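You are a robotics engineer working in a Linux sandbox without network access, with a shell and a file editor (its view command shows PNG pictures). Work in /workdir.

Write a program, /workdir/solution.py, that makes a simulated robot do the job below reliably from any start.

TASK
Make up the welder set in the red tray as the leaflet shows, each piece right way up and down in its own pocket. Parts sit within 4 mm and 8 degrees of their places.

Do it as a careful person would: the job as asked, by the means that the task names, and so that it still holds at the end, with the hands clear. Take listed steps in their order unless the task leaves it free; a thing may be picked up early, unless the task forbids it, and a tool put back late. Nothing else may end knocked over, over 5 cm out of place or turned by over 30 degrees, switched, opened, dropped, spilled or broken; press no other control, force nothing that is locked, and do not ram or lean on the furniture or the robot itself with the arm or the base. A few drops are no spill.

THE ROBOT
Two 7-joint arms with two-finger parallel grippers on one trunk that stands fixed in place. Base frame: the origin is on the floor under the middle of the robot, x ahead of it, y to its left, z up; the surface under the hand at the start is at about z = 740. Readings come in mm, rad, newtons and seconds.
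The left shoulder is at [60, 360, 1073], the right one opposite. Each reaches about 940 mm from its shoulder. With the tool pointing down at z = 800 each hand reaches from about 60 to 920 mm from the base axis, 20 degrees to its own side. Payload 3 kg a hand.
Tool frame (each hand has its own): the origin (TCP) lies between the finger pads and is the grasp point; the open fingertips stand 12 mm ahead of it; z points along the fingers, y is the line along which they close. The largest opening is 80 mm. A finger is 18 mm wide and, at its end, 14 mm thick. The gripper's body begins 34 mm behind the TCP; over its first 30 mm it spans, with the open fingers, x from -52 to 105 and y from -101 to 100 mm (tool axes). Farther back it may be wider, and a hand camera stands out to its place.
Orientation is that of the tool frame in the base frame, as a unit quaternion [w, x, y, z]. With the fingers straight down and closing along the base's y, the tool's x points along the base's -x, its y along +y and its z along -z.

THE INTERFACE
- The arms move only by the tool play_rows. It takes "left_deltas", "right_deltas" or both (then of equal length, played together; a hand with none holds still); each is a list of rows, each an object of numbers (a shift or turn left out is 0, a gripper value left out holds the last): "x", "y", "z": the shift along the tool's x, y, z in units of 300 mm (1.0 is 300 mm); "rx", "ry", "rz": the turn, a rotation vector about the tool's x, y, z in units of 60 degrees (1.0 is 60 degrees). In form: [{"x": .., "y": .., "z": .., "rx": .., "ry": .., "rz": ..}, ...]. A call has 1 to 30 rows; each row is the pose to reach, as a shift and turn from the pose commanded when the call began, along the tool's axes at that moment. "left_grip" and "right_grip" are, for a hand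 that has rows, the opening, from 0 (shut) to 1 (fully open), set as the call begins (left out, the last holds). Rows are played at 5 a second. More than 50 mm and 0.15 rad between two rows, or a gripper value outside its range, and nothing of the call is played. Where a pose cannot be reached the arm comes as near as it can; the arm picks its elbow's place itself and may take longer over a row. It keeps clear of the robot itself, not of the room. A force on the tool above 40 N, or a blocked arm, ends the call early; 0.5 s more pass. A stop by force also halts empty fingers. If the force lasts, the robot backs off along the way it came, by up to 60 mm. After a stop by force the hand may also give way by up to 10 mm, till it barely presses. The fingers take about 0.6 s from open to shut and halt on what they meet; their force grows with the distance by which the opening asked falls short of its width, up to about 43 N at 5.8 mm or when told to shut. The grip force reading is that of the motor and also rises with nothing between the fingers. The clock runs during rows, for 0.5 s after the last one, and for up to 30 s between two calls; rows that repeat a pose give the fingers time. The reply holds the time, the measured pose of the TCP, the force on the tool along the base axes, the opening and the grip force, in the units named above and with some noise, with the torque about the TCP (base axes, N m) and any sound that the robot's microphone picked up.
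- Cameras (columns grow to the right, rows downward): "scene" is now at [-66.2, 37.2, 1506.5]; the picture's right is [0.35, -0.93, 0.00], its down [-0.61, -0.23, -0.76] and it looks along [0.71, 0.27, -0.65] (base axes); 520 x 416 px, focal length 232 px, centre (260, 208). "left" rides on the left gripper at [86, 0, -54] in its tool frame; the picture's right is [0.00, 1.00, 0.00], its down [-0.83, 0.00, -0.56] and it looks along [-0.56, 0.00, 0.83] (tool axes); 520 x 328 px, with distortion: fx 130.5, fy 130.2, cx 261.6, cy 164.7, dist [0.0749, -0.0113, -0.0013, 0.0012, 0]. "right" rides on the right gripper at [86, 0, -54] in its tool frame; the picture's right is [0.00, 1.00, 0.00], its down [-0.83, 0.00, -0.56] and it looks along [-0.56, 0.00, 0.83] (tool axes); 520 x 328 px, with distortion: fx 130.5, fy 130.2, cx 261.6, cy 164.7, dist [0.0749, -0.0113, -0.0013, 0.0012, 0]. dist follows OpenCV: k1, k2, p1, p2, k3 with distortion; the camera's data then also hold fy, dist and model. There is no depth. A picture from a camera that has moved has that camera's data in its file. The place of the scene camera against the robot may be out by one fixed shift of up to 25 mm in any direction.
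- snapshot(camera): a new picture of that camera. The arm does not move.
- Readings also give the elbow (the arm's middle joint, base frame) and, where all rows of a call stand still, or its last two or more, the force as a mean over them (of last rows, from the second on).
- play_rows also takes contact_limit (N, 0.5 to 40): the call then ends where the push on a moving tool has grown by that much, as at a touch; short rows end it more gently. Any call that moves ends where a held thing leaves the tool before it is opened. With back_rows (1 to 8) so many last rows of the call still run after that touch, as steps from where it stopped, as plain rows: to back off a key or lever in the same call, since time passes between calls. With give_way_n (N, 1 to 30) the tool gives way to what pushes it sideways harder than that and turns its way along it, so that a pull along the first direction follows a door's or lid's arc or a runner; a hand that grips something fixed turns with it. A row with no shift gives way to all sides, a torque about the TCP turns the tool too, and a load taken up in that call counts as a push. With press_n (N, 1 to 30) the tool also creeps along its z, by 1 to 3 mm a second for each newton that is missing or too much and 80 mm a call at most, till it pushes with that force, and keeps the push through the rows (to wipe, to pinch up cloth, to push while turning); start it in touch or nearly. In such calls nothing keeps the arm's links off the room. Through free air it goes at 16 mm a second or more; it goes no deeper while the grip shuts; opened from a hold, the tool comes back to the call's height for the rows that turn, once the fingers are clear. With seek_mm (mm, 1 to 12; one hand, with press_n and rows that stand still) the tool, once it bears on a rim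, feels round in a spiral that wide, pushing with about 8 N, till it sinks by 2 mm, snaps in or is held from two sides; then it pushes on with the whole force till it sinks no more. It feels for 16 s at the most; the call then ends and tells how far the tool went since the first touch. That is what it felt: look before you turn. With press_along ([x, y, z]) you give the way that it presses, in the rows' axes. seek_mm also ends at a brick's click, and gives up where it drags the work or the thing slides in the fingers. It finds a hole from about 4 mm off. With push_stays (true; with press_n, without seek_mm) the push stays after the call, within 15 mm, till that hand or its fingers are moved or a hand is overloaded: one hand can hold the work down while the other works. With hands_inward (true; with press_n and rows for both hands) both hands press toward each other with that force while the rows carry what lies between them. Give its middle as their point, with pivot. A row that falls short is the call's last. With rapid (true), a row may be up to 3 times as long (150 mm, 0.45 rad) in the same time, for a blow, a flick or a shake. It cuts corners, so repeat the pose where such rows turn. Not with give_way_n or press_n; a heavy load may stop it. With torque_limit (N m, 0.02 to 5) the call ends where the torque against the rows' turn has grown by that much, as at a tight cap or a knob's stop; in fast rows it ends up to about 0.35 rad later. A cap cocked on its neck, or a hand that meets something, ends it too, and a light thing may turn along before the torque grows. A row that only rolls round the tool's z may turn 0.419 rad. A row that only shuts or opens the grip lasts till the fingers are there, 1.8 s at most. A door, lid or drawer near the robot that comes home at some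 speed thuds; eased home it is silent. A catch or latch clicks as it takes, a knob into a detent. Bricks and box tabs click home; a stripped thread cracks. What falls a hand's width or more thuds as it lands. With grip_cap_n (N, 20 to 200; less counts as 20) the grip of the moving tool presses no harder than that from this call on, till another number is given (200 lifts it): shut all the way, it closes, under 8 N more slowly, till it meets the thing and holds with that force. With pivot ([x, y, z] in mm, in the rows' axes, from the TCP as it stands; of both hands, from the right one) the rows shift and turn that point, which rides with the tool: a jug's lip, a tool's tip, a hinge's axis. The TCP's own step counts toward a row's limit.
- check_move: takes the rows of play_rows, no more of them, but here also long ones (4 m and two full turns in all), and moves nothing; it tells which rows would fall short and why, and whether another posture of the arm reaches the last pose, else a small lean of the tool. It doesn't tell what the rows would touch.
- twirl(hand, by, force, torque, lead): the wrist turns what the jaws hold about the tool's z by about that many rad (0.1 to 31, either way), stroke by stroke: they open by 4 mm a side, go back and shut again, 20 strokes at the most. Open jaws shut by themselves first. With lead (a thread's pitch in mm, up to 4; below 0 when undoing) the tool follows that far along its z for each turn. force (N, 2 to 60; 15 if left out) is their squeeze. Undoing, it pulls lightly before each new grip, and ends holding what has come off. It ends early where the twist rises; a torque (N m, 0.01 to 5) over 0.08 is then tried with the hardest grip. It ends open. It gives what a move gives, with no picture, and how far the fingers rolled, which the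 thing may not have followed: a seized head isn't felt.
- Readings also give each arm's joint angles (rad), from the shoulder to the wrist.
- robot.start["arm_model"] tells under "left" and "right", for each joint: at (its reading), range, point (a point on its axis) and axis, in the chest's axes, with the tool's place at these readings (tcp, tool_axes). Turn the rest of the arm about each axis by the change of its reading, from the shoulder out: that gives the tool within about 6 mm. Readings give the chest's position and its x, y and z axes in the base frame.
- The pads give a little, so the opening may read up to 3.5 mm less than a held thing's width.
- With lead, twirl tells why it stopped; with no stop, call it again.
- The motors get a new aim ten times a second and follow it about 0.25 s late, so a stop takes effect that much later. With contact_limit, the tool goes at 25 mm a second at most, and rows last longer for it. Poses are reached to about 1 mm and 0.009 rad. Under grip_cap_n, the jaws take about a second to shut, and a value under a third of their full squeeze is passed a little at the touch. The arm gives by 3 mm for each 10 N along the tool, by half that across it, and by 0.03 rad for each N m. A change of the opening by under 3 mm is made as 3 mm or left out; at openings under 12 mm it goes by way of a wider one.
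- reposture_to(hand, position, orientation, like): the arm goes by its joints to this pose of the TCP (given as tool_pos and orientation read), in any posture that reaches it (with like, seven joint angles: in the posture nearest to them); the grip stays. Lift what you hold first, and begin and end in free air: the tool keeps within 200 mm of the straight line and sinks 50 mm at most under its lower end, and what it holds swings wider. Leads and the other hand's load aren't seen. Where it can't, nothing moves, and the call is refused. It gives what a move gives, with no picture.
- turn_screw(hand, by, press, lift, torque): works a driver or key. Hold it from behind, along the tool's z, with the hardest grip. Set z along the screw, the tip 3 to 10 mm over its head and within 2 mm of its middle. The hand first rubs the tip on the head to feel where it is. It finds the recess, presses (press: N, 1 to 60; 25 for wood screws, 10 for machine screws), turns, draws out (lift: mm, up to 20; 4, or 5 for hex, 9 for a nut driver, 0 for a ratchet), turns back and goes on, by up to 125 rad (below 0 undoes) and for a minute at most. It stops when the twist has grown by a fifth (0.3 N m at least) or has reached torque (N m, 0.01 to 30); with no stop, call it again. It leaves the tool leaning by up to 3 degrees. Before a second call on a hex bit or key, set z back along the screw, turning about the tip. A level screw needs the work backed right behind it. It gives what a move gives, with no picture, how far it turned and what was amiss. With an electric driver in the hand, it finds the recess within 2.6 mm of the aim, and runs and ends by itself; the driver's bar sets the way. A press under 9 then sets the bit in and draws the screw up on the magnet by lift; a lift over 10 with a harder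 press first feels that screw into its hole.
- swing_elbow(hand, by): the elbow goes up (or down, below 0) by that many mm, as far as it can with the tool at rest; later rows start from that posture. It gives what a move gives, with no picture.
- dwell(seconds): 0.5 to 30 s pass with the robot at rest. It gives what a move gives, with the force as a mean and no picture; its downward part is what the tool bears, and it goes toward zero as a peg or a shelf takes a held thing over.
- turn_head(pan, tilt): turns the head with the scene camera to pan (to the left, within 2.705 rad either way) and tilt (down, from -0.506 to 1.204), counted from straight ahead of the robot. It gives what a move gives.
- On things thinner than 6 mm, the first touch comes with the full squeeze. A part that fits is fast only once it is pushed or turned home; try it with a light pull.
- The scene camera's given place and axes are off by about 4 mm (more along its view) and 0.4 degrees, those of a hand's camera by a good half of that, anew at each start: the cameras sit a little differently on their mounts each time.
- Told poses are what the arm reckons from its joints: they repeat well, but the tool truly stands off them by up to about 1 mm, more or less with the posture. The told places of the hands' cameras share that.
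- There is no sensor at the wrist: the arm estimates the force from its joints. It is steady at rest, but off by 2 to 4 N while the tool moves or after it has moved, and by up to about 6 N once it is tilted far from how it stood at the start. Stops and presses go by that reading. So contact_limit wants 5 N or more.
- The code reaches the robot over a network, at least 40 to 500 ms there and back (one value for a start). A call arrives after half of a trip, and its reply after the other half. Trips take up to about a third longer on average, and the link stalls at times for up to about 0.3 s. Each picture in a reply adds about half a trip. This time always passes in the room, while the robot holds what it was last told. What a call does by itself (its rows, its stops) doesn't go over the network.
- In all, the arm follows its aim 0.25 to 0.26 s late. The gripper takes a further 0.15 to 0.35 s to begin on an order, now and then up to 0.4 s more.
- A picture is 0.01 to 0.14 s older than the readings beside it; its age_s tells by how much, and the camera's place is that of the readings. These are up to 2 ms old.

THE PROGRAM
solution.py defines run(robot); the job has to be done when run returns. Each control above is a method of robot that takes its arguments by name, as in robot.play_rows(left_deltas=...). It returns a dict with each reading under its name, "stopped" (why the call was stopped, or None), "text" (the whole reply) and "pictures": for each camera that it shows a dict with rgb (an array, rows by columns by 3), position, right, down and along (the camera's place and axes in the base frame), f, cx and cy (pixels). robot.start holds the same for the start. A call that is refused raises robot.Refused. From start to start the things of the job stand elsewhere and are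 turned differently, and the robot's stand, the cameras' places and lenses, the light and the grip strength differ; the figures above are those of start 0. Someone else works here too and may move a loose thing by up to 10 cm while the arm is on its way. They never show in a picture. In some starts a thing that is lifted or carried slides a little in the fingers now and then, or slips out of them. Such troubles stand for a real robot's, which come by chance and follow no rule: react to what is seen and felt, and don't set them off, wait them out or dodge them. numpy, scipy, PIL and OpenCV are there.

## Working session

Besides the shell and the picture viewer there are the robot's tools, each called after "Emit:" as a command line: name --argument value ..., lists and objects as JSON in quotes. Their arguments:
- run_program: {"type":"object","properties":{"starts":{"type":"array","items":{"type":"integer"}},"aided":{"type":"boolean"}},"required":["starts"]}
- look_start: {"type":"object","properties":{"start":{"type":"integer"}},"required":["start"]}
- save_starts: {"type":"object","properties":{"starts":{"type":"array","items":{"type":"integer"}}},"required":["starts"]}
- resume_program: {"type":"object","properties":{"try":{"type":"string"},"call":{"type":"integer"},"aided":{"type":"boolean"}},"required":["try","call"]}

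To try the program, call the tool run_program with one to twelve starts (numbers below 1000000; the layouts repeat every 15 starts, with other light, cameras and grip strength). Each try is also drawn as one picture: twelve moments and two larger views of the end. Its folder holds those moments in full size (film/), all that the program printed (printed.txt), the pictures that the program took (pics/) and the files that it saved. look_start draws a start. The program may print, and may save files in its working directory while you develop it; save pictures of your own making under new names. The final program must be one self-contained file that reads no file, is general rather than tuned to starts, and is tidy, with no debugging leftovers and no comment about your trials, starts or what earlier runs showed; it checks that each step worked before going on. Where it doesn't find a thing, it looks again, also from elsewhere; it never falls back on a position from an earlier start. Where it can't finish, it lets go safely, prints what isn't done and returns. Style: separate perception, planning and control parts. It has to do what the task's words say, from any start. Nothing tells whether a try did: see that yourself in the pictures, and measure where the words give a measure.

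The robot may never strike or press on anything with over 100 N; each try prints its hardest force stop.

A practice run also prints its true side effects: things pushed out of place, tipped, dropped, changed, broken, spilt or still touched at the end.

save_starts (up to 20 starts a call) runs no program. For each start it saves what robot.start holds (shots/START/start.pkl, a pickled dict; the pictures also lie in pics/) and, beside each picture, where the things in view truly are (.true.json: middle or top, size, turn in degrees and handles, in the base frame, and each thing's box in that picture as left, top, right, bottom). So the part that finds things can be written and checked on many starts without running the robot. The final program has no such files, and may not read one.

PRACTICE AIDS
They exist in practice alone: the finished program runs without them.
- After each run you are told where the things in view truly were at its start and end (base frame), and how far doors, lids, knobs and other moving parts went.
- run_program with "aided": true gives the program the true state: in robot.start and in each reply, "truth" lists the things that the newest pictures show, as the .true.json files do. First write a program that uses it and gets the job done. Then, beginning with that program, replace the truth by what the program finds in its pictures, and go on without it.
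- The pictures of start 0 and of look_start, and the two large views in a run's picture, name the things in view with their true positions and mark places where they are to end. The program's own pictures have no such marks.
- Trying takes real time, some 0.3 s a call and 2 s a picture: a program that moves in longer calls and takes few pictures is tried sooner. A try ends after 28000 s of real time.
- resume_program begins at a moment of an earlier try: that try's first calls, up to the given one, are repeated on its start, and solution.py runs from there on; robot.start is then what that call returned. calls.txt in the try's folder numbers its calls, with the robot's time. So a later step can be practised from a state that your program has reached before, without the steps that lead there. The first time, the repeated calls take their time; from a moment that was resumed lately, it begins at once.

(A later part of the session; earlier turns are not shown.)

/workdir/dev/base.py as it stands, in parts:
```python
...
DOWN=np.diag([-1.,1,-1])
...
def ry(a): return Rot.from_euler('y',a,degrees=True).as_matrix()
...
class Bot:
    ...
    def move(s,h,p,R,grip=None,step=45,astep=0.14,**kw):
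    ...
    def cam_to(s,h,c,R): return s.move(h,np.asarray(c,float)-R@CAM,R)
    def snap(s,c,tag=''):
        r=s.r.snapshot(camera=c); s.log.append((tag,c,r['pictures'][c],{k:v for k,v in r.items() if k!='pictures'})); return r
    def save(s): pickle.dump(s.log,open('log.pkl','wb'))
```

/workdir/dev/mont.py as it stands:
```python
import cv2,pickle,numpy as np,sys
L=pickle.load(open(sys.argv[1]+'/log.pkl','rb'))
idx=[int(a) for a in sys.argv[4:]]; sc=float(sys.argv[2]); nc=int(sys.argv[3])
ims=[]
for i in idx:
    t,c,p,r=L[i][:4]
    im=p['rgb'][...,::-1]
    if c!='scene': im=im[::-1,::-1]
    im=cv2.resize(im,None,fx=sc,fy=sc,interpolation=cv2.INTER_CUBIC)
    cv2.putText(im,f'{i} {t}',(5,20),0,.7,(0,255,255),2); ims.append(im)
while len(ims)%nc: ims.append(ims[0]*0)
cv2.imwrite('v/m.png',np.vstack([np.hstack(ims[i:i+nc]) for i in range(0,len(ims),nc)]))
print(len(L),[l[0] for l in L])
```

View /workdir/v/m1.png

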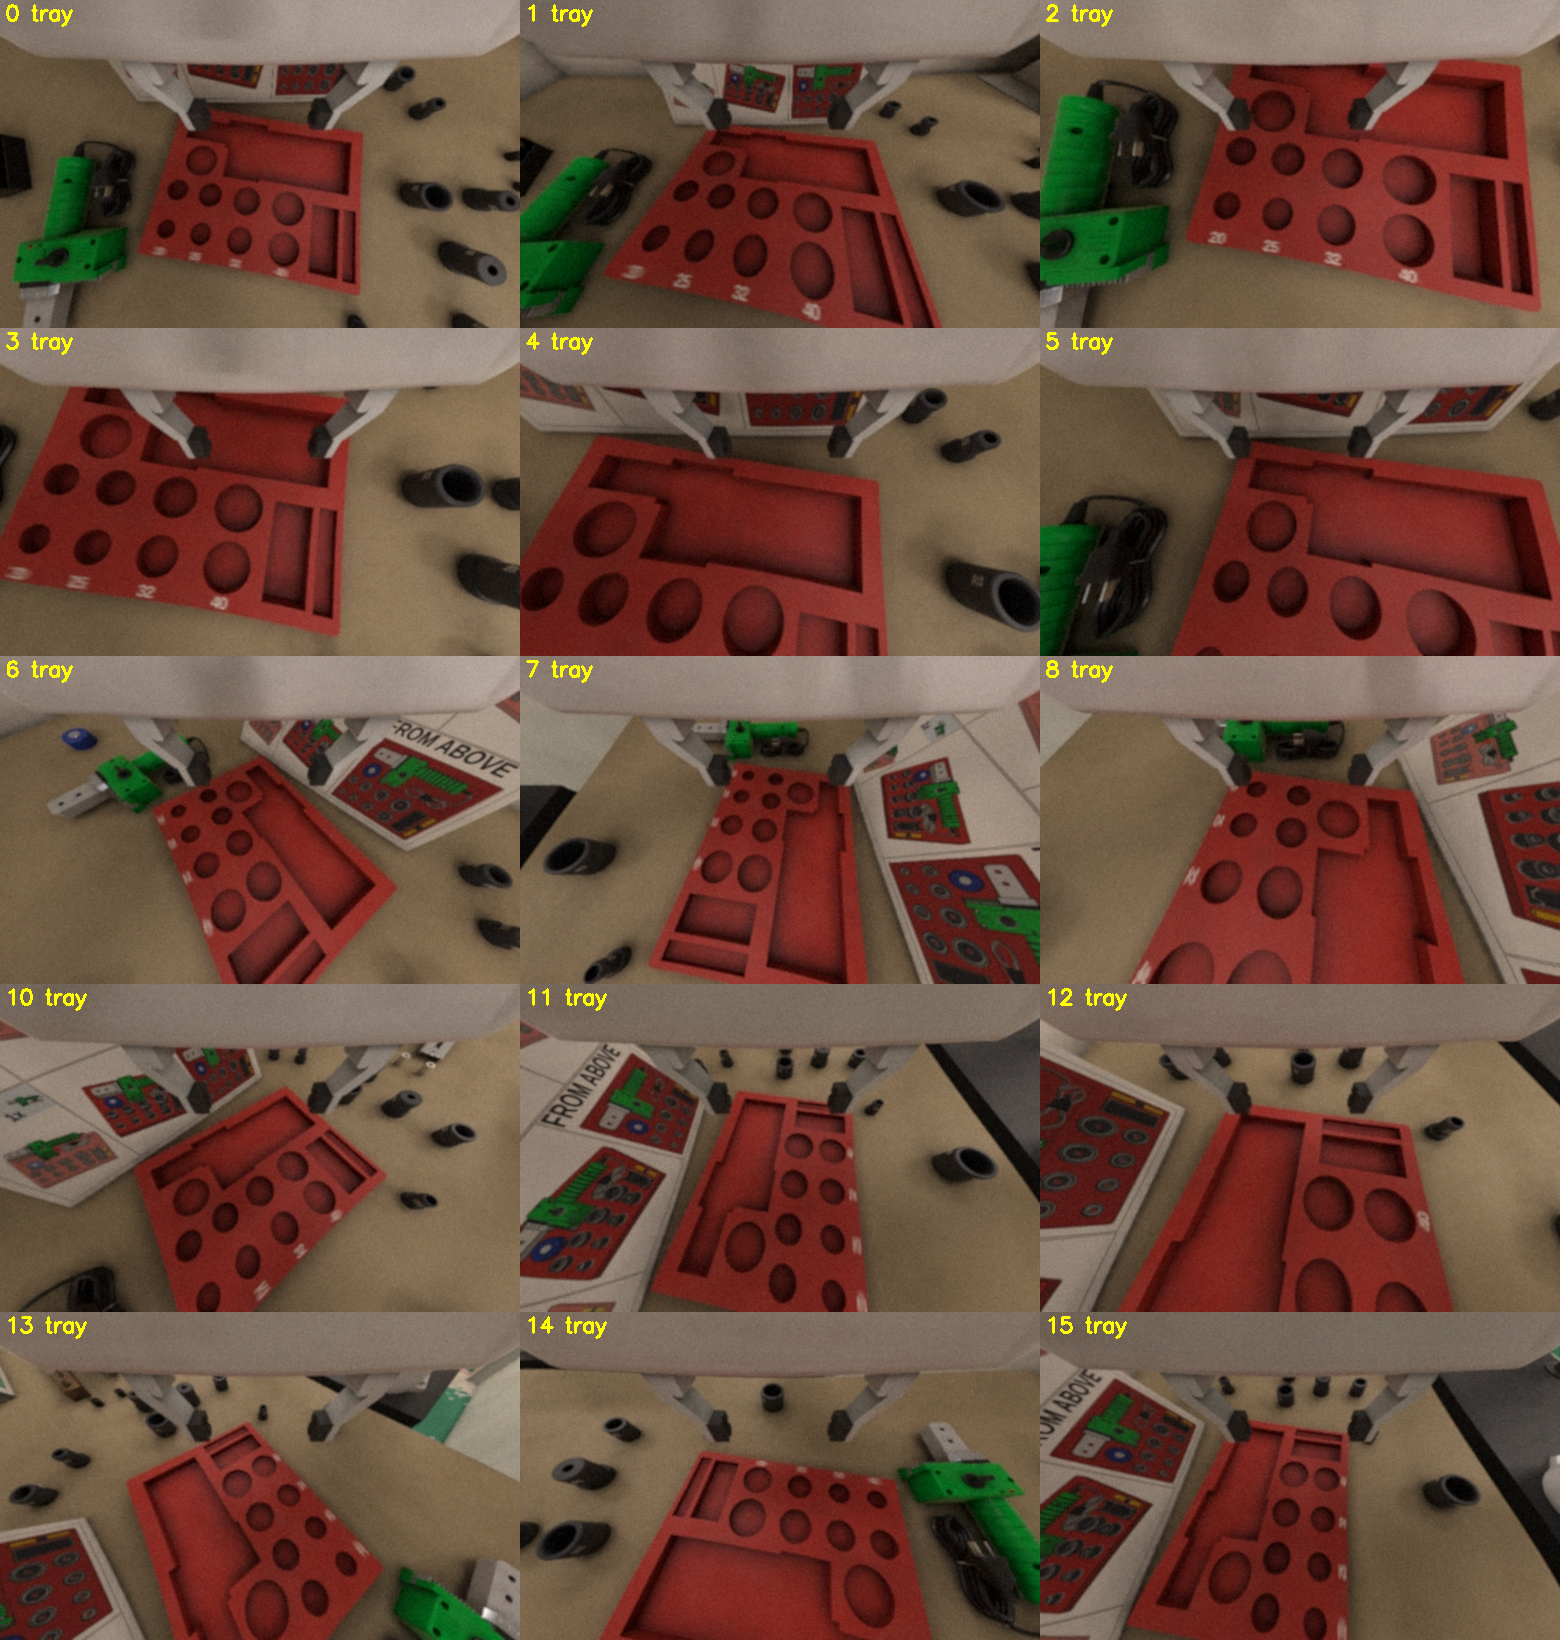

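View /workdir/v/m2.png

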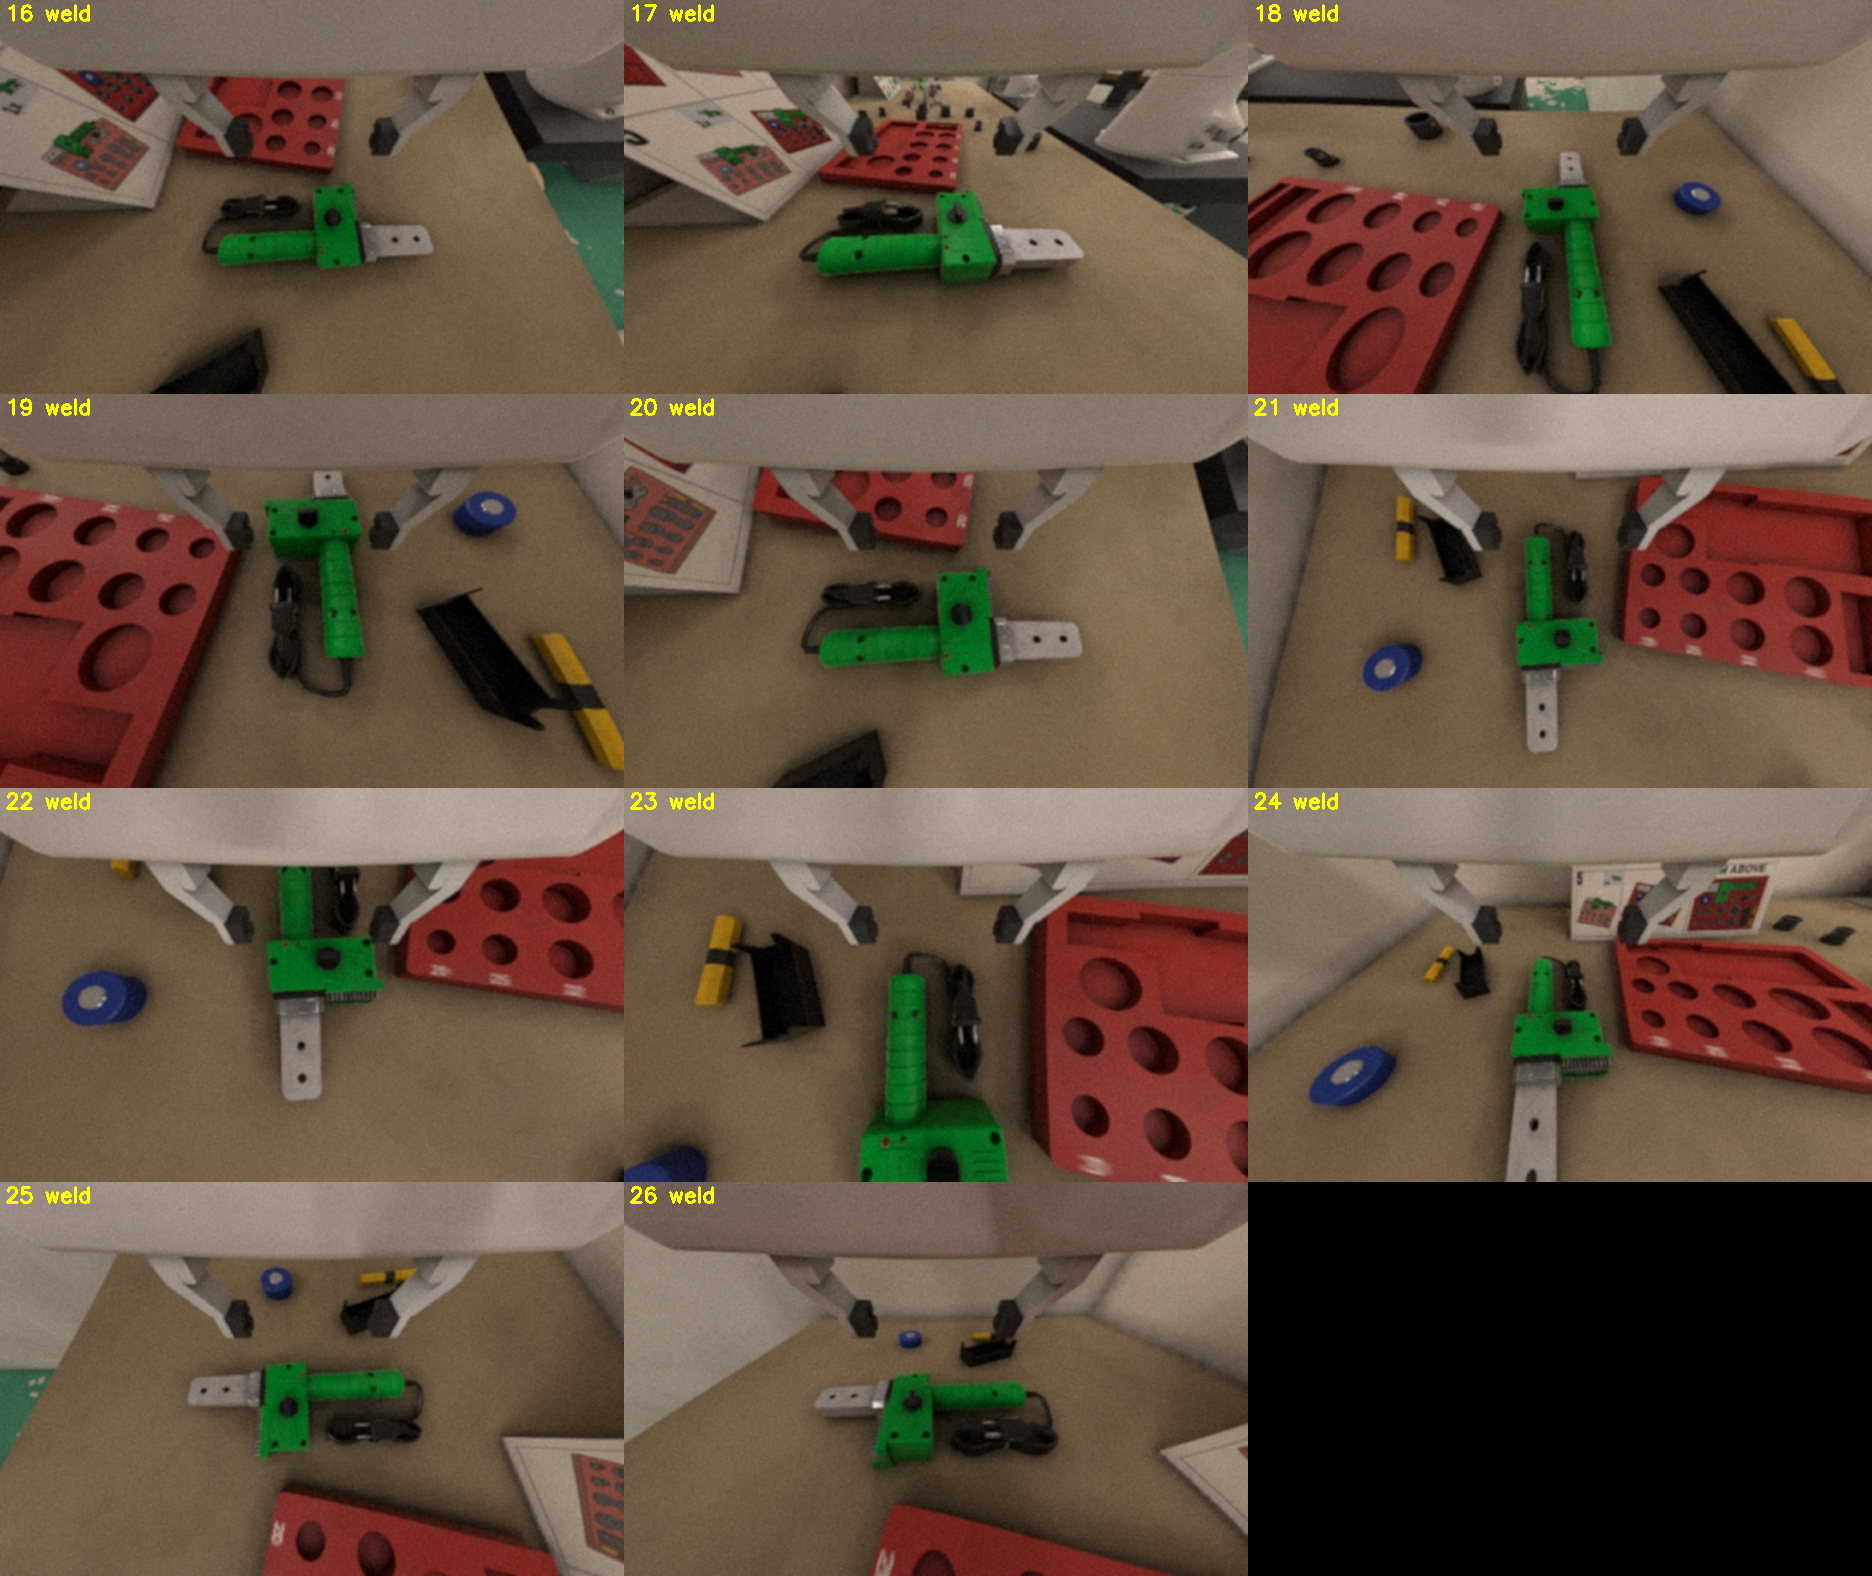

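```bash
cd /workdir; cat > dev/cam0.py <<'E'
import numpy as np, cv2, pickle
from scipy.spatial.transform import Rotation as Rot
def rz(a): return Rot.from_euler('z',a,degrees=True).as_matrix()
class View:
    def __init__(s,p,corr=np.zeros(6)):
        s.rgb=p['rgb']; s.f=np.array([p['f'],p.get('fy',p['f'])]); s.c=np.array([p['cx'],p['cy']])-0.5
        s.k=np.array(p.get('dist',np.zeros(5)),float)
        R=np.array([p['right'],p['down'],p['along']],float).T
        u,_,vt=np.linalg.svd(R); s.R0=u@vt; s.p0=np.array(p['position'],float); s.set(corr)
    def set(s,c):
        s.p=s.p0+s.R0@c[:3]; s.R=s.R0@Rot.from_rotvec(np.radians(c[3:6])).as_matrix()
    def project(s,P):
        Q=(np.asarray(P,float)-s.p)@s.R
        z=np.maximum(Q[...,2],1e-3); x=Q[...,0]/z; y=Q[...,1]/z
        r2=x*x+y*y; k1,k2,p1,p2,k3=s.k
        g=1+r2*(k1+r2*(k2+r2*k3))
        uv=np.stack([x*g+2*p1*x*y+p2*(r2+2*x*x),y*g+p1*(r2+2*y*y)+2*p2*x*y],-1)*s.f+s.c
        uv[r2>5.5]=-1000
        return uv
    def rays(s,uv):
        d=(np.asarray(uv,float)-s.c)/s.f; x,y=d[...,0].copy(),d[...,1].copy(); k1,k2,p1,p2,k3=s.k
        for _ in range(20):
            r2=x*x+y*y; g=1+r2*(k1+r2*(k2+r2*k3))
            x,y=(d[...,0]-2*p1*x*y-p2*(r2+2*x*x))/g,(d[...,1]-p1*(r2+2*y*y)-2*p2*x*y)/g
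        return np.stack([x,y,np.ones_like(x)],-1)@s.R.T
def ortho(v,o,yaw,z,xr,yr,s=4):
    X,Y=np.meshgrid(np.arange(xr[0],xr[1],1/s),np.arange(yr[1],yr[0],-1/s))
    P=np.stack([X,Y,0*X],-1)@rz(yaw).T+[o[0],o[1],z]
    uv=v.project(P).astype(np.float32)
    return cv2.remap(v.rgb[...,::-1].copy(),uv[...,0],uv[...,1],cv2.INTER_CUBIC)
def grid(im,xr,yr,s,step=20):
    im=im.copy(); o=im.copy()
    for x in range(int(np.ceil(xr[0]/step))*step,int(xr[1]),step):
        u=int((x-xr[0])*s); cv2.line(o,(u,0),(u,im.shape[0]),(255,255,0),1); cv2.putText(im,str(x),(u+2,12),0,.4,(255,255,255),1)
    for y in range(int(np.ceil(yr[0]/step))*step,int(yr[1]),step):
        u=int((yr[1]-y)*s); cv2.line(o,(0,u),(im.shape[1],u),(255,255,0),1); cv2.putText(im,str(y),(2,u-2),0,.4,(255,255,255),1)
    return cv2.addWeighted(im,.75,o,.25,0)
E
cat > /tmp/o.py <<'E'
import sys; sys.path.insert(0,'dev')
from cam0 import *
L=pickle.load(open('runs/003_start0/log.pkl','rb'))
xr,yr=(-175,175),(-135,135)
a=ortho(View(L[4][2]),(610,371),-89,764,xr,yr)
cv2.imwrite('v/m1.png',grid(cv2.convertScaleAbs(a,alpha=1.5),xr,yr,4))
E
python3 /tmp/o.py
```

```text
(no output)
```

View /workdir/v/m1.png

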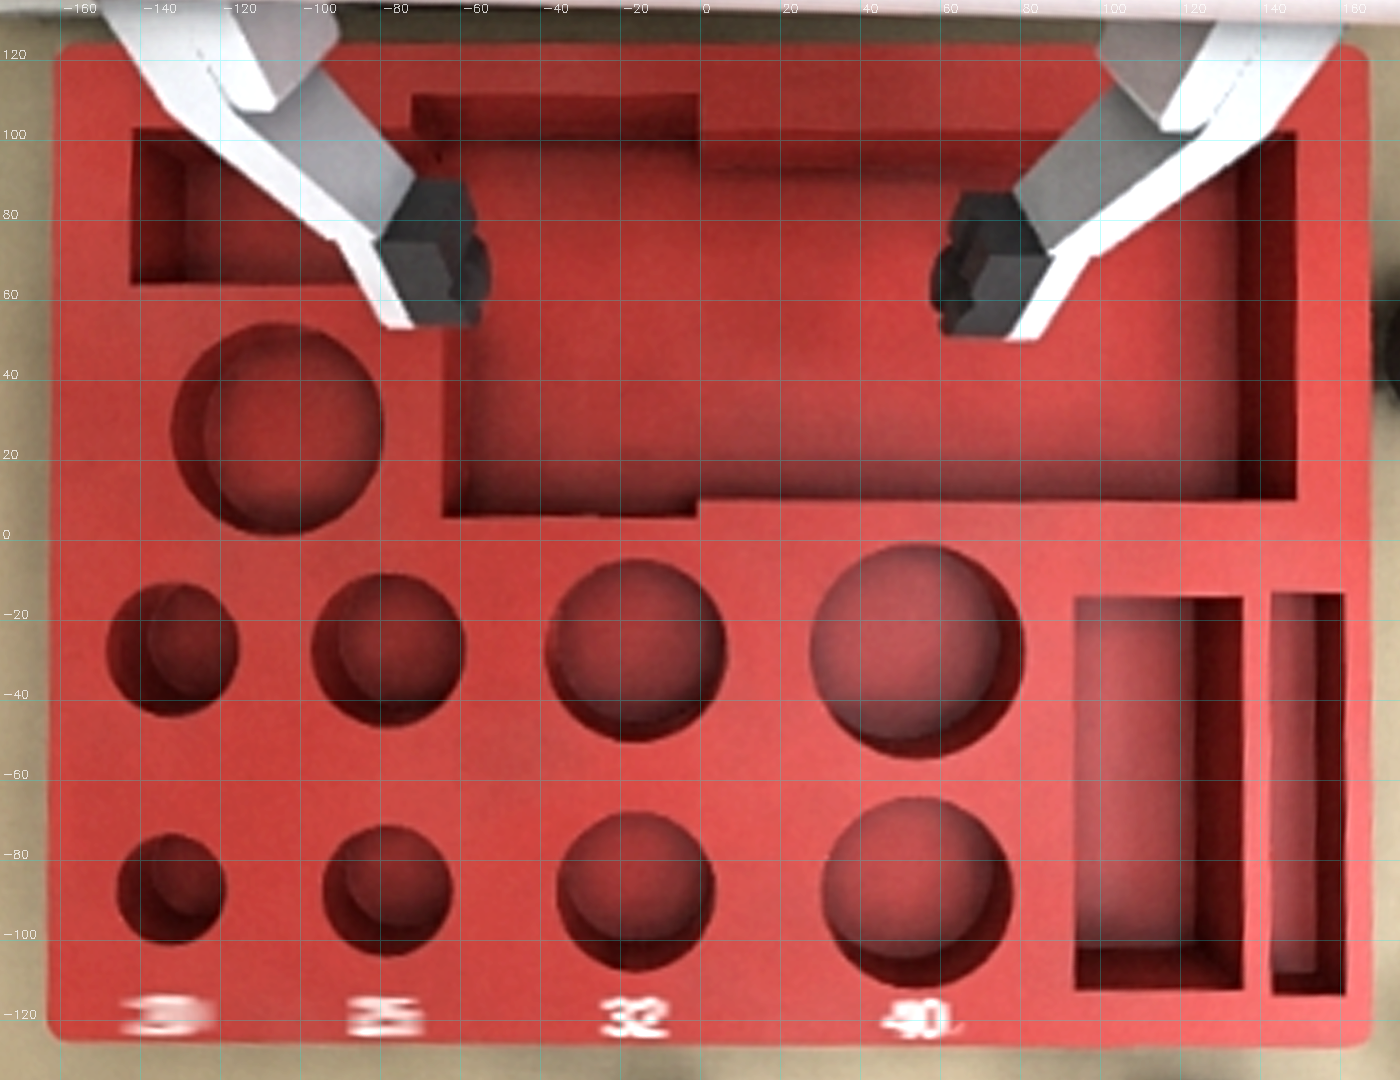

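```bash
cd /workdir; cat > dev/ba_tray.py <<'E'
import sys; sys.path.insert(0,'dev')
from cam0 import *
from scipy.optimize import least_squares
from scipy.ndimage import map_coordinates
L4=pickle.load(open('runs/005_start4/log.pkl','rb'))[:16]
L0=pickle.load(open('runs/003_start0/log.pkl','rb')); L0b=pickle.load(open('runs/004_start0/log.pkl','rb'))
sets=[([View(l[2]) for l in L4],[604,359,-100]),([View(l[2]) for l in [L0[0],L0[2],L0[3],L0[4],L0b[8],L0b[11],L0b[14],L0b[27],L0b[28],L0b[29]]],[610,371,-89])]
circ=np.array([[-134,-27,16.8],[-80,-27,19.3],[-18,-27,22.8],[52.5,-27,27],[-134,-87,13.8],[-80,-87,16.3],[-18,-87,20],[52.5,-87,24],[-107.5,28,26.8]])
# lines: axis(0: x=const), value, from, to, sign of bright side
lines=[(0,92,-110,-16,-1),(0,134,-110,-16,1),(1,-14,94,132,1),(1,-112,94,132,-1),
(0,141,-111,-15,-1),(0,159.5,-111,-15,1),(1,-13,143,157,1),(1,-113,143,157,-1),
(0,-144,66,101,-1),(1,103,-142,-76,1),(0,-74,104,110,-1),(1,111.5,-72,-4,1),(0,-2,104,110,1),(1,102.5,0,145,1),(0,147,12,100,1),(1,10,0,145,-1),(1,6,-64,-4,-1),(0,-66,8,52,-1),(1,64,-142,-78,-1),(1,56,-72,-68,-1),(0,-74,58,62,-1)]
g0=np.r_[circ.ravel(),[l[1] for l in lines]]
def model(g):
    P=[];N=[];K=[]
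    for x,y,r in g[:27].reshape(9,3):
        a=np.arange(32)*np.pi/16; n=np.c_[np.cos(a),np.sin(a),0*a]; P.append(n*r+[x,y,0]);N.append(n);K+=[0]*32
    for l,v in zip(lines,g[27:]):
        t=np.linspace(l[2],l[3],max(3,int((l[3]-l[2])/4))); p=np.zeros((len(t),3));p[:,l[0]]=v;p[:,1-l[0]]=t;n=0*p;n[:,l[0]]=l[4];P.append(p);N.append(n);K+=[0]*len(t)
    for ax,v,e in((0,165,115),(0,-165,115),(1,125,155),(1,-125,155)):
        t=np.arange(-e,e+1,5.);p=np.zeros((len(t),3));p[:,ax]=v;p[:,1-ax]=t;n=0*p;n[:,ax]=np.sign(v);P.append(p);N.append(n);K+=[1]*len(t)
    return np.vstack(P),np.vstack(N),np.array(K)
def ok(uv):
    u,v=uv[:,0],uv[:,1]
    return (u>4)&(u<515)&(v>4)&(v<275)&~((v>192)&(abs(u-261)>42)&(abs(u-261)<95+(v-192)*1.0))
x=np.r_[g0,np.concatenate([np.r_[s[1],np.zeros(6)] for s in sets])]; ng=len(g0)
def world(x,k,P): t=x[ng+9*k:ng+9*k+9]; return P@rz(t[2]).T+[t[0],t[1],764],t[3:]
for it,rng in enumerate([4,3,2,2,2]):
    P,N,K=model(x[:ng]); M=[]
    for k,(vs,_) in enumerate(sets):
        W,c=world(x,k,P); Wn,_=world(x,k,P+N*.1); Wt,_=world(x,k,P+np.cross(N,[0,0,1])*.1)
        for v in vs:
            v.set(c); uv=v.project(W); t=v.project(Wt)-uv; n=np.c_[t[:,1],-t[:,0]]; n/=np.linalg.norm(n,axis=1)[:,None]+1e-12
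            n*=np.sign(np.sum(n*(v.project(Wn)-uv),1))[:,None]
            d=v.p-W; dist=np.linalg.norm(d,axis=1)
            good=ok(uv)&(d[:,2]>0.4*dist)&((K==0)|(np.sum(d*(Wn-W),1)<0))
            im=v.rgb.astype(np.float32); F=[im[...,0],im[...,1]-im[...,0]]
            s=np.arange(-rng-.5,rng+.51,.25)
            q=uv[:,None]+n[:,None]*s[None,:,None]
            pr=np.where(K[:,None]==0,*[map_coordinates(cv2.GaussianBlur(f,(0,0),.6),[q[...,1],q[...,0]],order=3,mode='nearest') for f in F])
            gr=pr[:,4:]-pr[:,:-4]; j=gr.argmax(1); ii=np.arange(len(j)); jj=np.clip(j,1,gr.shape[1]-2)
            a,b,cc=gr[ii,jj-1],gr[ii,jj],gr[ii,jj+1]; off=s[2:-2][jj]+.25*np.clip(.5*(a-cc)/(a-2*b+cc-1e-6),-1,1)
            good&=(j==jj)&(b>6)
            M.append((k,v,np.flatnonzero(good),(uv+n*off[:,None])[good],n[good]))
    def res(x):
        P,_,_=model(x[:ng]); out=[]
        for k,v,i,q,n in M:
            W,c=world(x,k,P[i]); v.set(c); out.append(np.sum((v.project(W)-q)*n,1))
        return np.concatenate(out+[(x[:ng]-g0)*.05])
    r=least_squares(res,x,loss='cauchy',f_scale=.3,max_nfev=10); x=r.x
    print(it,len(r.fun),np.median(abs(r.fun)),np.round(x[ng:],2))
print(np.round(x[:27].reshape(9,3),2))
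for l,v in zip(lines,x[27:ng]): print(l,round(v,2))
o=0
for k,v,i,q,n in M:
    e=r.fun[o:o+len(i)]; o+=len(i); print(k,len(i),np.round(np.median(abs(e)),2),end=' | ')
pickle.dump(x[ng:].reshape(2,9),open('dev/cal.pkl','wb'))
E
time python3 dev/ba_tray.py
```

```text
0 11175 0.31805296170591474 [ 6.0387e+02  3.5904e+02 -9.9820e+01  6.5000e-01  1.2300e+00 -5.5700e+00
 -1.9000e-01  6.0000e-02  2.4000e-01  6.0999e+02  3.7093e+02 -8.9200e+01
  5.7000e-01 -1.2000e-01  2.1000e-01 -1.4000e-01 -5.1000e-01 -2.2000e-01]
1 12334 0.18267088435981366 [ 6.0358e+02  3.5864e+02 -9.9920e+01  1.2500e+00  1.9000e+00 -5.9800e+00
 -5.0000e-02 -6.0000e-02  2.2000e-01  6.0883e+02  3.7100e+02 -8.9080e+01
  1.5400e+00 -1.0100e+00  1.0000e-01 -1.4000e-01  1.7000e-01 -3.0000e-02]
2 13348 0.18381948881192586 [ 6.0359e+02  3.5865e+02 -9.9920e+01  1.2400e+00  1.9000e+00 -5.9800e+00
 -5.0000e-02 -5.0000e-02  2.2000e-01  6.0914e+02  3.7091e+02 -8.9060e+01
  1.3000e+00 -1.2300e+00  2.0000e-01 -2.6000e-01  2.3000e-01 -2.0000e-02]
3 13335 0.1850367067259659 [ 6.0359e+02  3.5865e+02 -9.9920e+01  1.2400e+00  1.9000e+00 -5.9800e+00
 -5.0000e-02 -5.0000e-02  2.2000e-01  6.0914e+02  3.7091e+02 -8.9060e+01
  1.2900e+00 -1.2300e+00  2.0000e-01 -2.6000e-01  2.3000e-01 -3.0000e-02]
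4 13335 0.18508561908319396 [ 6.0359e+02  3.5865e+02 -9.9920e+01  1.2400e+00  1.9000e+00 -5.9800e+00
 -5.0000e-02 -5.0000e-02  2.2000e-01  6.0914e+02  3.7091e+02 -8.9060e+01
  1.2900e+00 -1.2300e+00  2.0000e-01 -2.6000e-01  2.3000e-01 -3.0000e-02]
[[-133.9   -26.93   16.59]
 [ -79.94  -26.94   19.07]
 [ -17.96  -26.95   22.65]
 [  51.94  -26.94   26.64]
 [-133.91  -86.94   13.59]
 [ -79.9   -86.98   16.09]
 [ -17.98  -86.88   19.65]
 [  52.05  -86.97   23.71]
 [-107.93   28.05   26.67]]
(0, 92, -110, -16, -1) 91.14
(0, 134, -110, -16, 1) 132.75
(1, -14, 94, 132, 1) -13.29
(1, -112, 94, 132, -1) -110.65
(0, 141, -111, -15, -1) 139.9
(0, 159.5, -111, -15, 1) 158.07
(1, -13, 143, 157, 1) -12.15
(1, -113, 143, 157, -1) -111.93
(0, -144, 66, 101, -1) -144.96
(1, 103, -142, -76, 1) 103.62
(0, -74, 104, 110, -1) -74.47
(1, 111.5, -72, -4, 1) 112.03
(0, -2, 104, 110, 1) -2.93
(1, 102.5, 0, 145, 1) 103.22
(0, 147, 12, 100, 1) 146.39
(1, 10, 0, 145, -1) 10.56
(1, 6, -64, -4, -1) 6.23
(0, -66, 8, 52, -1) -66.55
(1, 64, -142, -78, -1) 64.41
(1, 56, -72, -68, -1) 57.72
(0, -74, 58, 62, -1) -74.67
0 755 0.19 | 0 748 0.23 | 0 652 0.2 | 0 628 0.16 | 0 456 0.2 | 0 457 0.2 | 0 727 0.22 | 0 726 0.18 | 0 447 0.16 | 0 775 0.16 | 0 761 0.18 | 0 694 0.19 | 0 422 0.19 | 0 712 0.18 | 0 639 0.16 | 0 704 0.2 | 1 260 0.27 | 1 196 0.33 | 1 678 0.13 | 1 679 0.19 | 1 368 0.18 | 1 341 0.16 | 1 170 0.2 | 1 68 0.3 | 1 73 0.29 | 1 151 0.13 | 
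real	0m9.433s
user	0m13.961s
sys	0m0.257s
```

```bash
cd /workdir; cat > /tmp/o.py <<'E'
import sys; sys.path.insert(0,'dev')
from cam0 import *
cal=pickle.load(open('dev/cal.pkl','rb'))
L=pickle.load(open('runs/005_start4/log.pkl','rb'));L0=pickle.load(open('runs/004_start0/log.pkl','rb'))
xr,yr=(-155,155),(-65,65)
ims=[]
for l,c,o,y,z in [(L0[8],cal[1],(743,669),-1,783),(L[20],cal[0],(543,628),2,783),(L[25],cal[0],(543,628),2,783)]:
    a=ortho(View(l[2],c[3:]),o,y,z,xr,yr,4)
    ims.append(grid(cv2.convertScaleAbs(a,alpha=1.6),xr,yr,4,10))
cv2.imwrite('v/m1.png',np.vstack(ims))
E
python3 /tmp/o.py
```

```text
(no output)
```

View /workdir/v/m1.png

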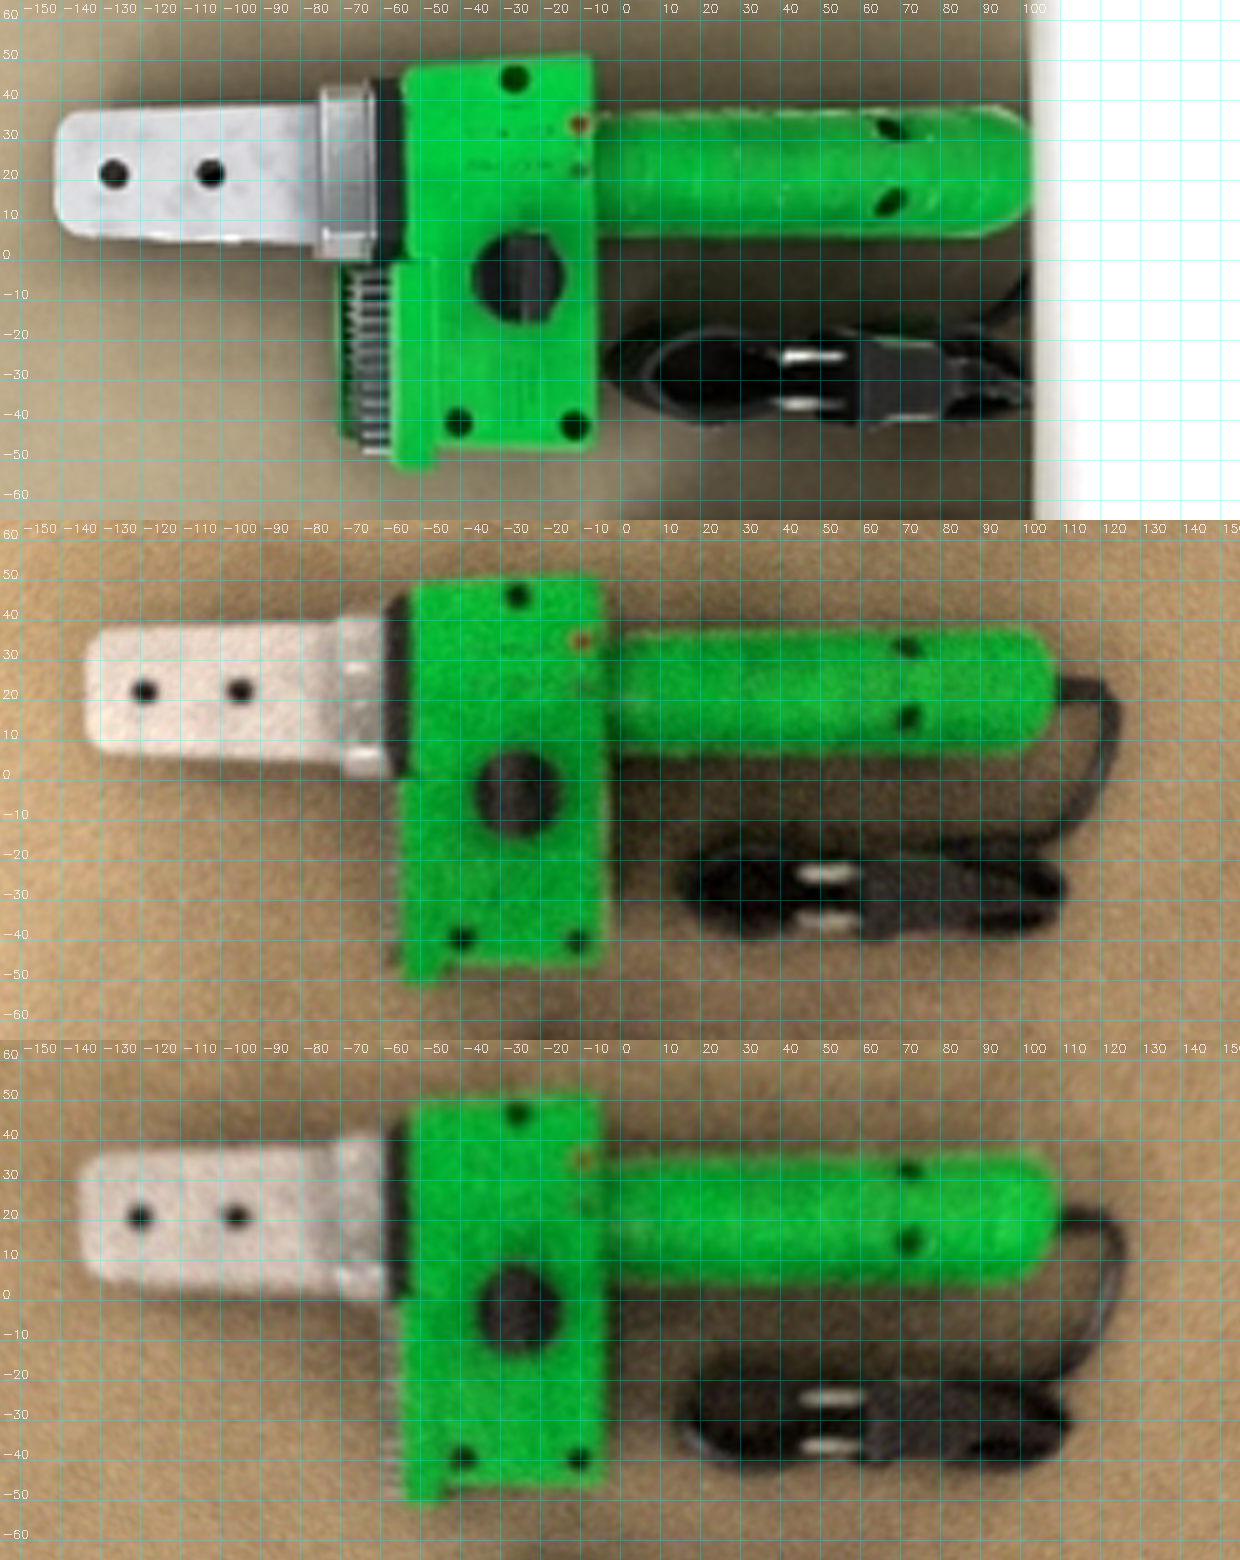

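```bash
cd /workdir; cat > dev/e4.py <<'E'
def run(robot):
    b=Bot(robot)
    b.log.append(('start','left',robot.start['pictures']['left'],{'truth':robot.start['truth']}))
    b.move('right',[350,-450,1100],DOWN)
    def v(c,y,t,via=None):
        R=rz(y)@ry(t)@DOWN
        b.cam_to('left',c,R); b.snap('left','sv')
    v([420,740,1050],40,18)
    v([440,380,1050],0,10)
    v([420,60,1050],-40,18)
    b.move('left',[560,120,1060],rz(-110)@DOWN)
    v([760,60,1100],-200,15)
    v([720,400,1100],-180,10)
    v([720,760,1100],-150,15)
    b.move('left',[300,700,1100],rz(-50)@DOWN)
    b.snap('scene')
    b.save()
E
cat dev/base.py dev/e4.py | sed 's/^        print(h,.to.*$/        if np.linalg.norm(p1-p)>4: print("short",p,p1-p)/' > solution.py
```

```text
(no output)
```

Emit:
run_program --starts '[1,2,6]' --aided true

```text
start 1: the program ran to its end; ended at 27 s after 16 calls; force stops 0; side effects: none; picture: runs/006_start1/film.png
truly, at the start (base frame, mm): moulded set tray middle [627.0, 384.0, 752.0], turned -88.0 degrees; twenty millimetre socket die middle [385.0, 115.0, 754.0], turned -64.0 degrees; twenty millimetre spigot die middle [682.0, 157.0, 755.0], turned 177.0 degrees; twenty-five millimetre socket die middle [414.0, 505.0, 755.0], turned -95.0 degrees; twenty-five millimetre spigot die middle [753.0, 109.0, 756.0], turned -71.0 degrees; thirty-two millimetre socket die middle [425.0, 326.0, 756.0], turned -114.0 degrees; thirty-two millimetre spigot die middle [594.0, 94.0, 757.0], turned 169.0 degrees; forty millimetre socket die middle [380.0, 241.0, 758.0], turned -68.0 degrees; forty millimetre spigot die middle [879.0, 110.0, 759.0], turned -114.0 degrees; tested pipe welder middle [615.0, 663.0, 768.0], turned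 1.0 degrees; welder stand middle [627.0, 820.0, 759.0], turned -165.0 degrees; wax marker middle [454.0, 884.0, 748.0], turned 71.0 degrees; round tape measure middle [315.0, 543.0, 751.0], turned -56.0 degrees; ceramic spacer middle [500.0, -45.0, 752.0], turned -90.0 degrees; ceramic spacer middle [552.0, -45.0, 752.0], turned -90.0 degrees; short spacer middle [605.0, -30.0, 747.0], turned -90.0 degrees
truly, at the end (base frame, mm): moulded set tray middle [627.0, 384.0, 752.0], turned -88.0 degrees; twenty millimetre socket die middle [385.0, 115.0, 754.0], turned -64.0 degrees; twenty millimetre spigot die middle [682.0, 157.0, 755.0], turned 177.0 degrees; twenty-five millimetre socket die middle [414.0, 505.0, 755.0], turned -95.0 degrees; twenty-five millimetre spigot die middle [753.0, 109.0, 756.0], turned -71.0 degrees; thirty-two millimetre socket die middle [425.0, 326.0, 756.0], turned -114.0 degrees; thirty-two millimetre spigot die middle [594.0, 94.0, 757.0], turned 169.0 degrees; forty millimetre socket die middle [380.0, 241.0, 758.0], turned -68.0 degrees; forty millimetre spigot die middle [879.0, 110.0, 759.0], turned -114.0 degrees; tested pipe welder middle [615.0, 663.0, 768.0], turned 1.0 degrees; welder stand middle [627.0, 820.0, 759.0], turned -165.0 degrees; wax marker middle [454.0, 884.0, 748.0], turned 71.0 degrees; round tape measure middle [315.0, 543.0, 751.0], turned -56.0 degrees; mounting flange middle [515.0, -605.0, 747.0], turned -90.0 degrees

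start 2: the program ran to its end; ended at 28 s after 16 calls; force stops 0; side effects: none; picture: runs/006_start2/film.png
truly, at the start (base frame, mm): moulded set tray middle [485.0, 498.0, 752.0], turned -167.0 degrees; twenty millimetre socket die middle [471.0, 162.0, 754.0], turned 108.0 degrees; twenty millimetre spigot die middle [520.0, 276.0, 755.0], turned -7.0 degrees; twenty-five millimetre socket die middle [377.0, 85.0, 755.0], turned 15.0 degrees; twenty-five millimetre spigot die middle [672.0, 106.0, 756.0], turned 18.0 degrees; thirty-two millimetre socket die middle [369.0, 177.0, 756.0], turned -74.0 degrees; thirty-two millimetre spigot die middle [596.0, 255.0, 757.0], turned -119.0 degrees; forty millimetre socket die middle [692.0, 188.0, 758.0], turned -30.0 degrees; forty millimetre spigot die middle [562.0, 120.0, 759.0], turned -86.0 degrees; tested pipe welder middle [565.0, 778.0, 768.0], turned -11.0 degrees; welder stand middle [551.0, 963.0, 759.0], turned -42.0 degrees; wax marker middle [675.0, 928.0, 748.0], turned -3.0 degrees; round tape measure middle [303.0, 781.0, 751.0], turned 58.0 degrees; cartridge heater middle [675.0, -44.0, 776.0], turned -90.0 degrees; ceramic spacer middle [552.0, 5.0, 752.0], turned -90.0 degrees; short spacer middle [605.0, 20.0, 747.0], turned -90.0 degrees
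truly, at the end (base frame, mm): moulded set tray middle [485.0, 498.0, 752.0], turned -167.0 degrees; twenty millimetre socket die middle [471.0, 162.0, 754.0], turned 108.0 degrees; twenty millimetre spigot die middle [520.0, 276.0, 755.0], turned -7.0 degrees; twenty-five millimetre socket die middle [377.0, 85.0, 755.0], turned 15.0 degrees; twenty-five millimetre spigot die middle [672.0, 106.0, 756.0], turned 18.0 degrees; thirty-two millimetre socket die middle [369.0, 177.0, 756.0], turned -74.0 degrees; thirty-two millimetre spigot die middle [596.0, 255.0, 757.0], turned -119.0 degrees; forty millimetre socket die middle [692.0, 188.0, 758.0], turned -30.0 degrees; forty millimetre spigot die middle [562.0, 120.0, 759.0], turned -86.0 degrees; tested pipe welder middle [565.0, 778.0, 768.0], turned -11.0 degrees; welder stand middle [551.0, 963.0, 759.0], turned -42.0 degrees; wax marker middle [675.0, 928.0, 748.0], turned -3.0 degrees; round tape measure middle [303.0, 781.0, 751.0], turned 58.0 degrees; mounting flange middle [515.0, -555.0, 747.0], turned -90.0 degrees

start 6: the program ran to its end; ended at 27 s after 16 calls; force stops 0; side effects: none; picture: runs/006_start6/film.png
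truly, at the start (base frame, mm): moulded set tray middle [485.0, 375.0, 752.0], turned 161.0 degrees; twenty millimetre socket die middle [401.0, 129.0, 754.0], turned 33.0 degrees; twenty millimetre spigot die middle [659.0, -18.0, 755.0], turned 123.0 degrees; twenty-five millimetre socket die middle [369.0, 45.0, 755.0], turned 45.0 degrees; twenty-five millimetre spigot die middle [769.0, 96.0, 756.0], turned 147.0 degrees; thirty-two millimetre socket die middle [756.0, -35.0, 756.0], turned -26.0 degrees; thirty-two millimetre spigot die middle [515.0, 146.0, 757.0], turned -49.0 degrees; forty millimetre socket die middle [531.0, 69.0, 758.0], turned -151.0 degrees; forty millimetre spigot die middle [701.0, 97.0, 759.0], turned -171.0 degrees; tested pipe welder middle [548.0, 665.0, 768.0], turned 1.0 degrees; welder stand middle [811.0, 759.0, 759.0], turned -152.0 degrees; wax marker middle [696.0, 791.0, 748.0], turned 0.0 degrees; round tape measure middle [566.0, 796.0, 751.0], turned 96.0 degrees; ceramic spacer middle [500.0, -95.0, 752.0], turned -90.0 degrees; ceramic spacer middle [552.0, -95.0, 752.0], turned -90.0 degrees; short spacer middle [605.0, -80.0, 747.0], turned -90.0 degrees
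truly, at the end (base frame, mm): moulded set tray middle [485.0, 375.0, 752.0], turned 161.0 degrees; twenty millimetre socket die middle [401.0, 129.0, 754.0], turned 33.0 degrees; twenty millimetre spigot die middle [659.0, -18.0, 755.0], turned 123.0 degrees; twenty-five millimetre socket die middle [369.0, 45.0, 755.0], turned 45.0 degrees; twenty-five millimetre spigot die middle [769.0, 96.0, 756.0], turned 147.0 degrees; thirty-two millimetre socket die middle [756.0, -35.0, 756.0], turned -26.0 degrees; thirty-two millimetre spigot die middle [515.0, 146.0, 757.0], turned -49.0 degrees; forty millimetre socket die middle [531.0, 69.0, 758.0], turned -151.0 degrees; forty millimetre spigot die middle [701.0, 97.0, 759.0], turned -171.0 degrees; tested pipe welder middle [548.0, 665.0, 768.0], turned 1.0 degrees; welder stand middle [811.0, 759.0, 759.0], turned -152.0 degrees; wax marker middle [696.0, 791.0, 748.0], turned 0.0 degrees; round tape measure middle [566.0, 796.0, 751.0], turned 96.0 degrees; mounting flange middle [515.0, -655.0, 747.0], turned -90.0 degrees; heat shield middle [510.0, -225.0, 747.0], turned -90.0 degrees
```

```bash
cd /workdir; ls runs; python3 dev/mont.py runs/*6_start1 1.0 3 1 2 3 4 5 6; cp v/m.png v/m1.png; python3 dev/mont.py runs/*_start2 1.0 3 1 2 3 4 5 6; python3 -c "
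import cv2,numpy as np
cv2.imwrite('v/m1.png',np.vstack([cv2.imread('v/m1.png'),cv2.imread('v/m.png')]))"
```

```text
002_start1
003_start0
004_start0
005_start4
006_start1
006_start2
006_start6
8 ['start', 'sv', 'sv', 'sv', 'sv', 'sv', 'sv', '']
8 ['start', 'sv', 'sv', 'sv', 'sv', 'sv', 'sv', '']
```

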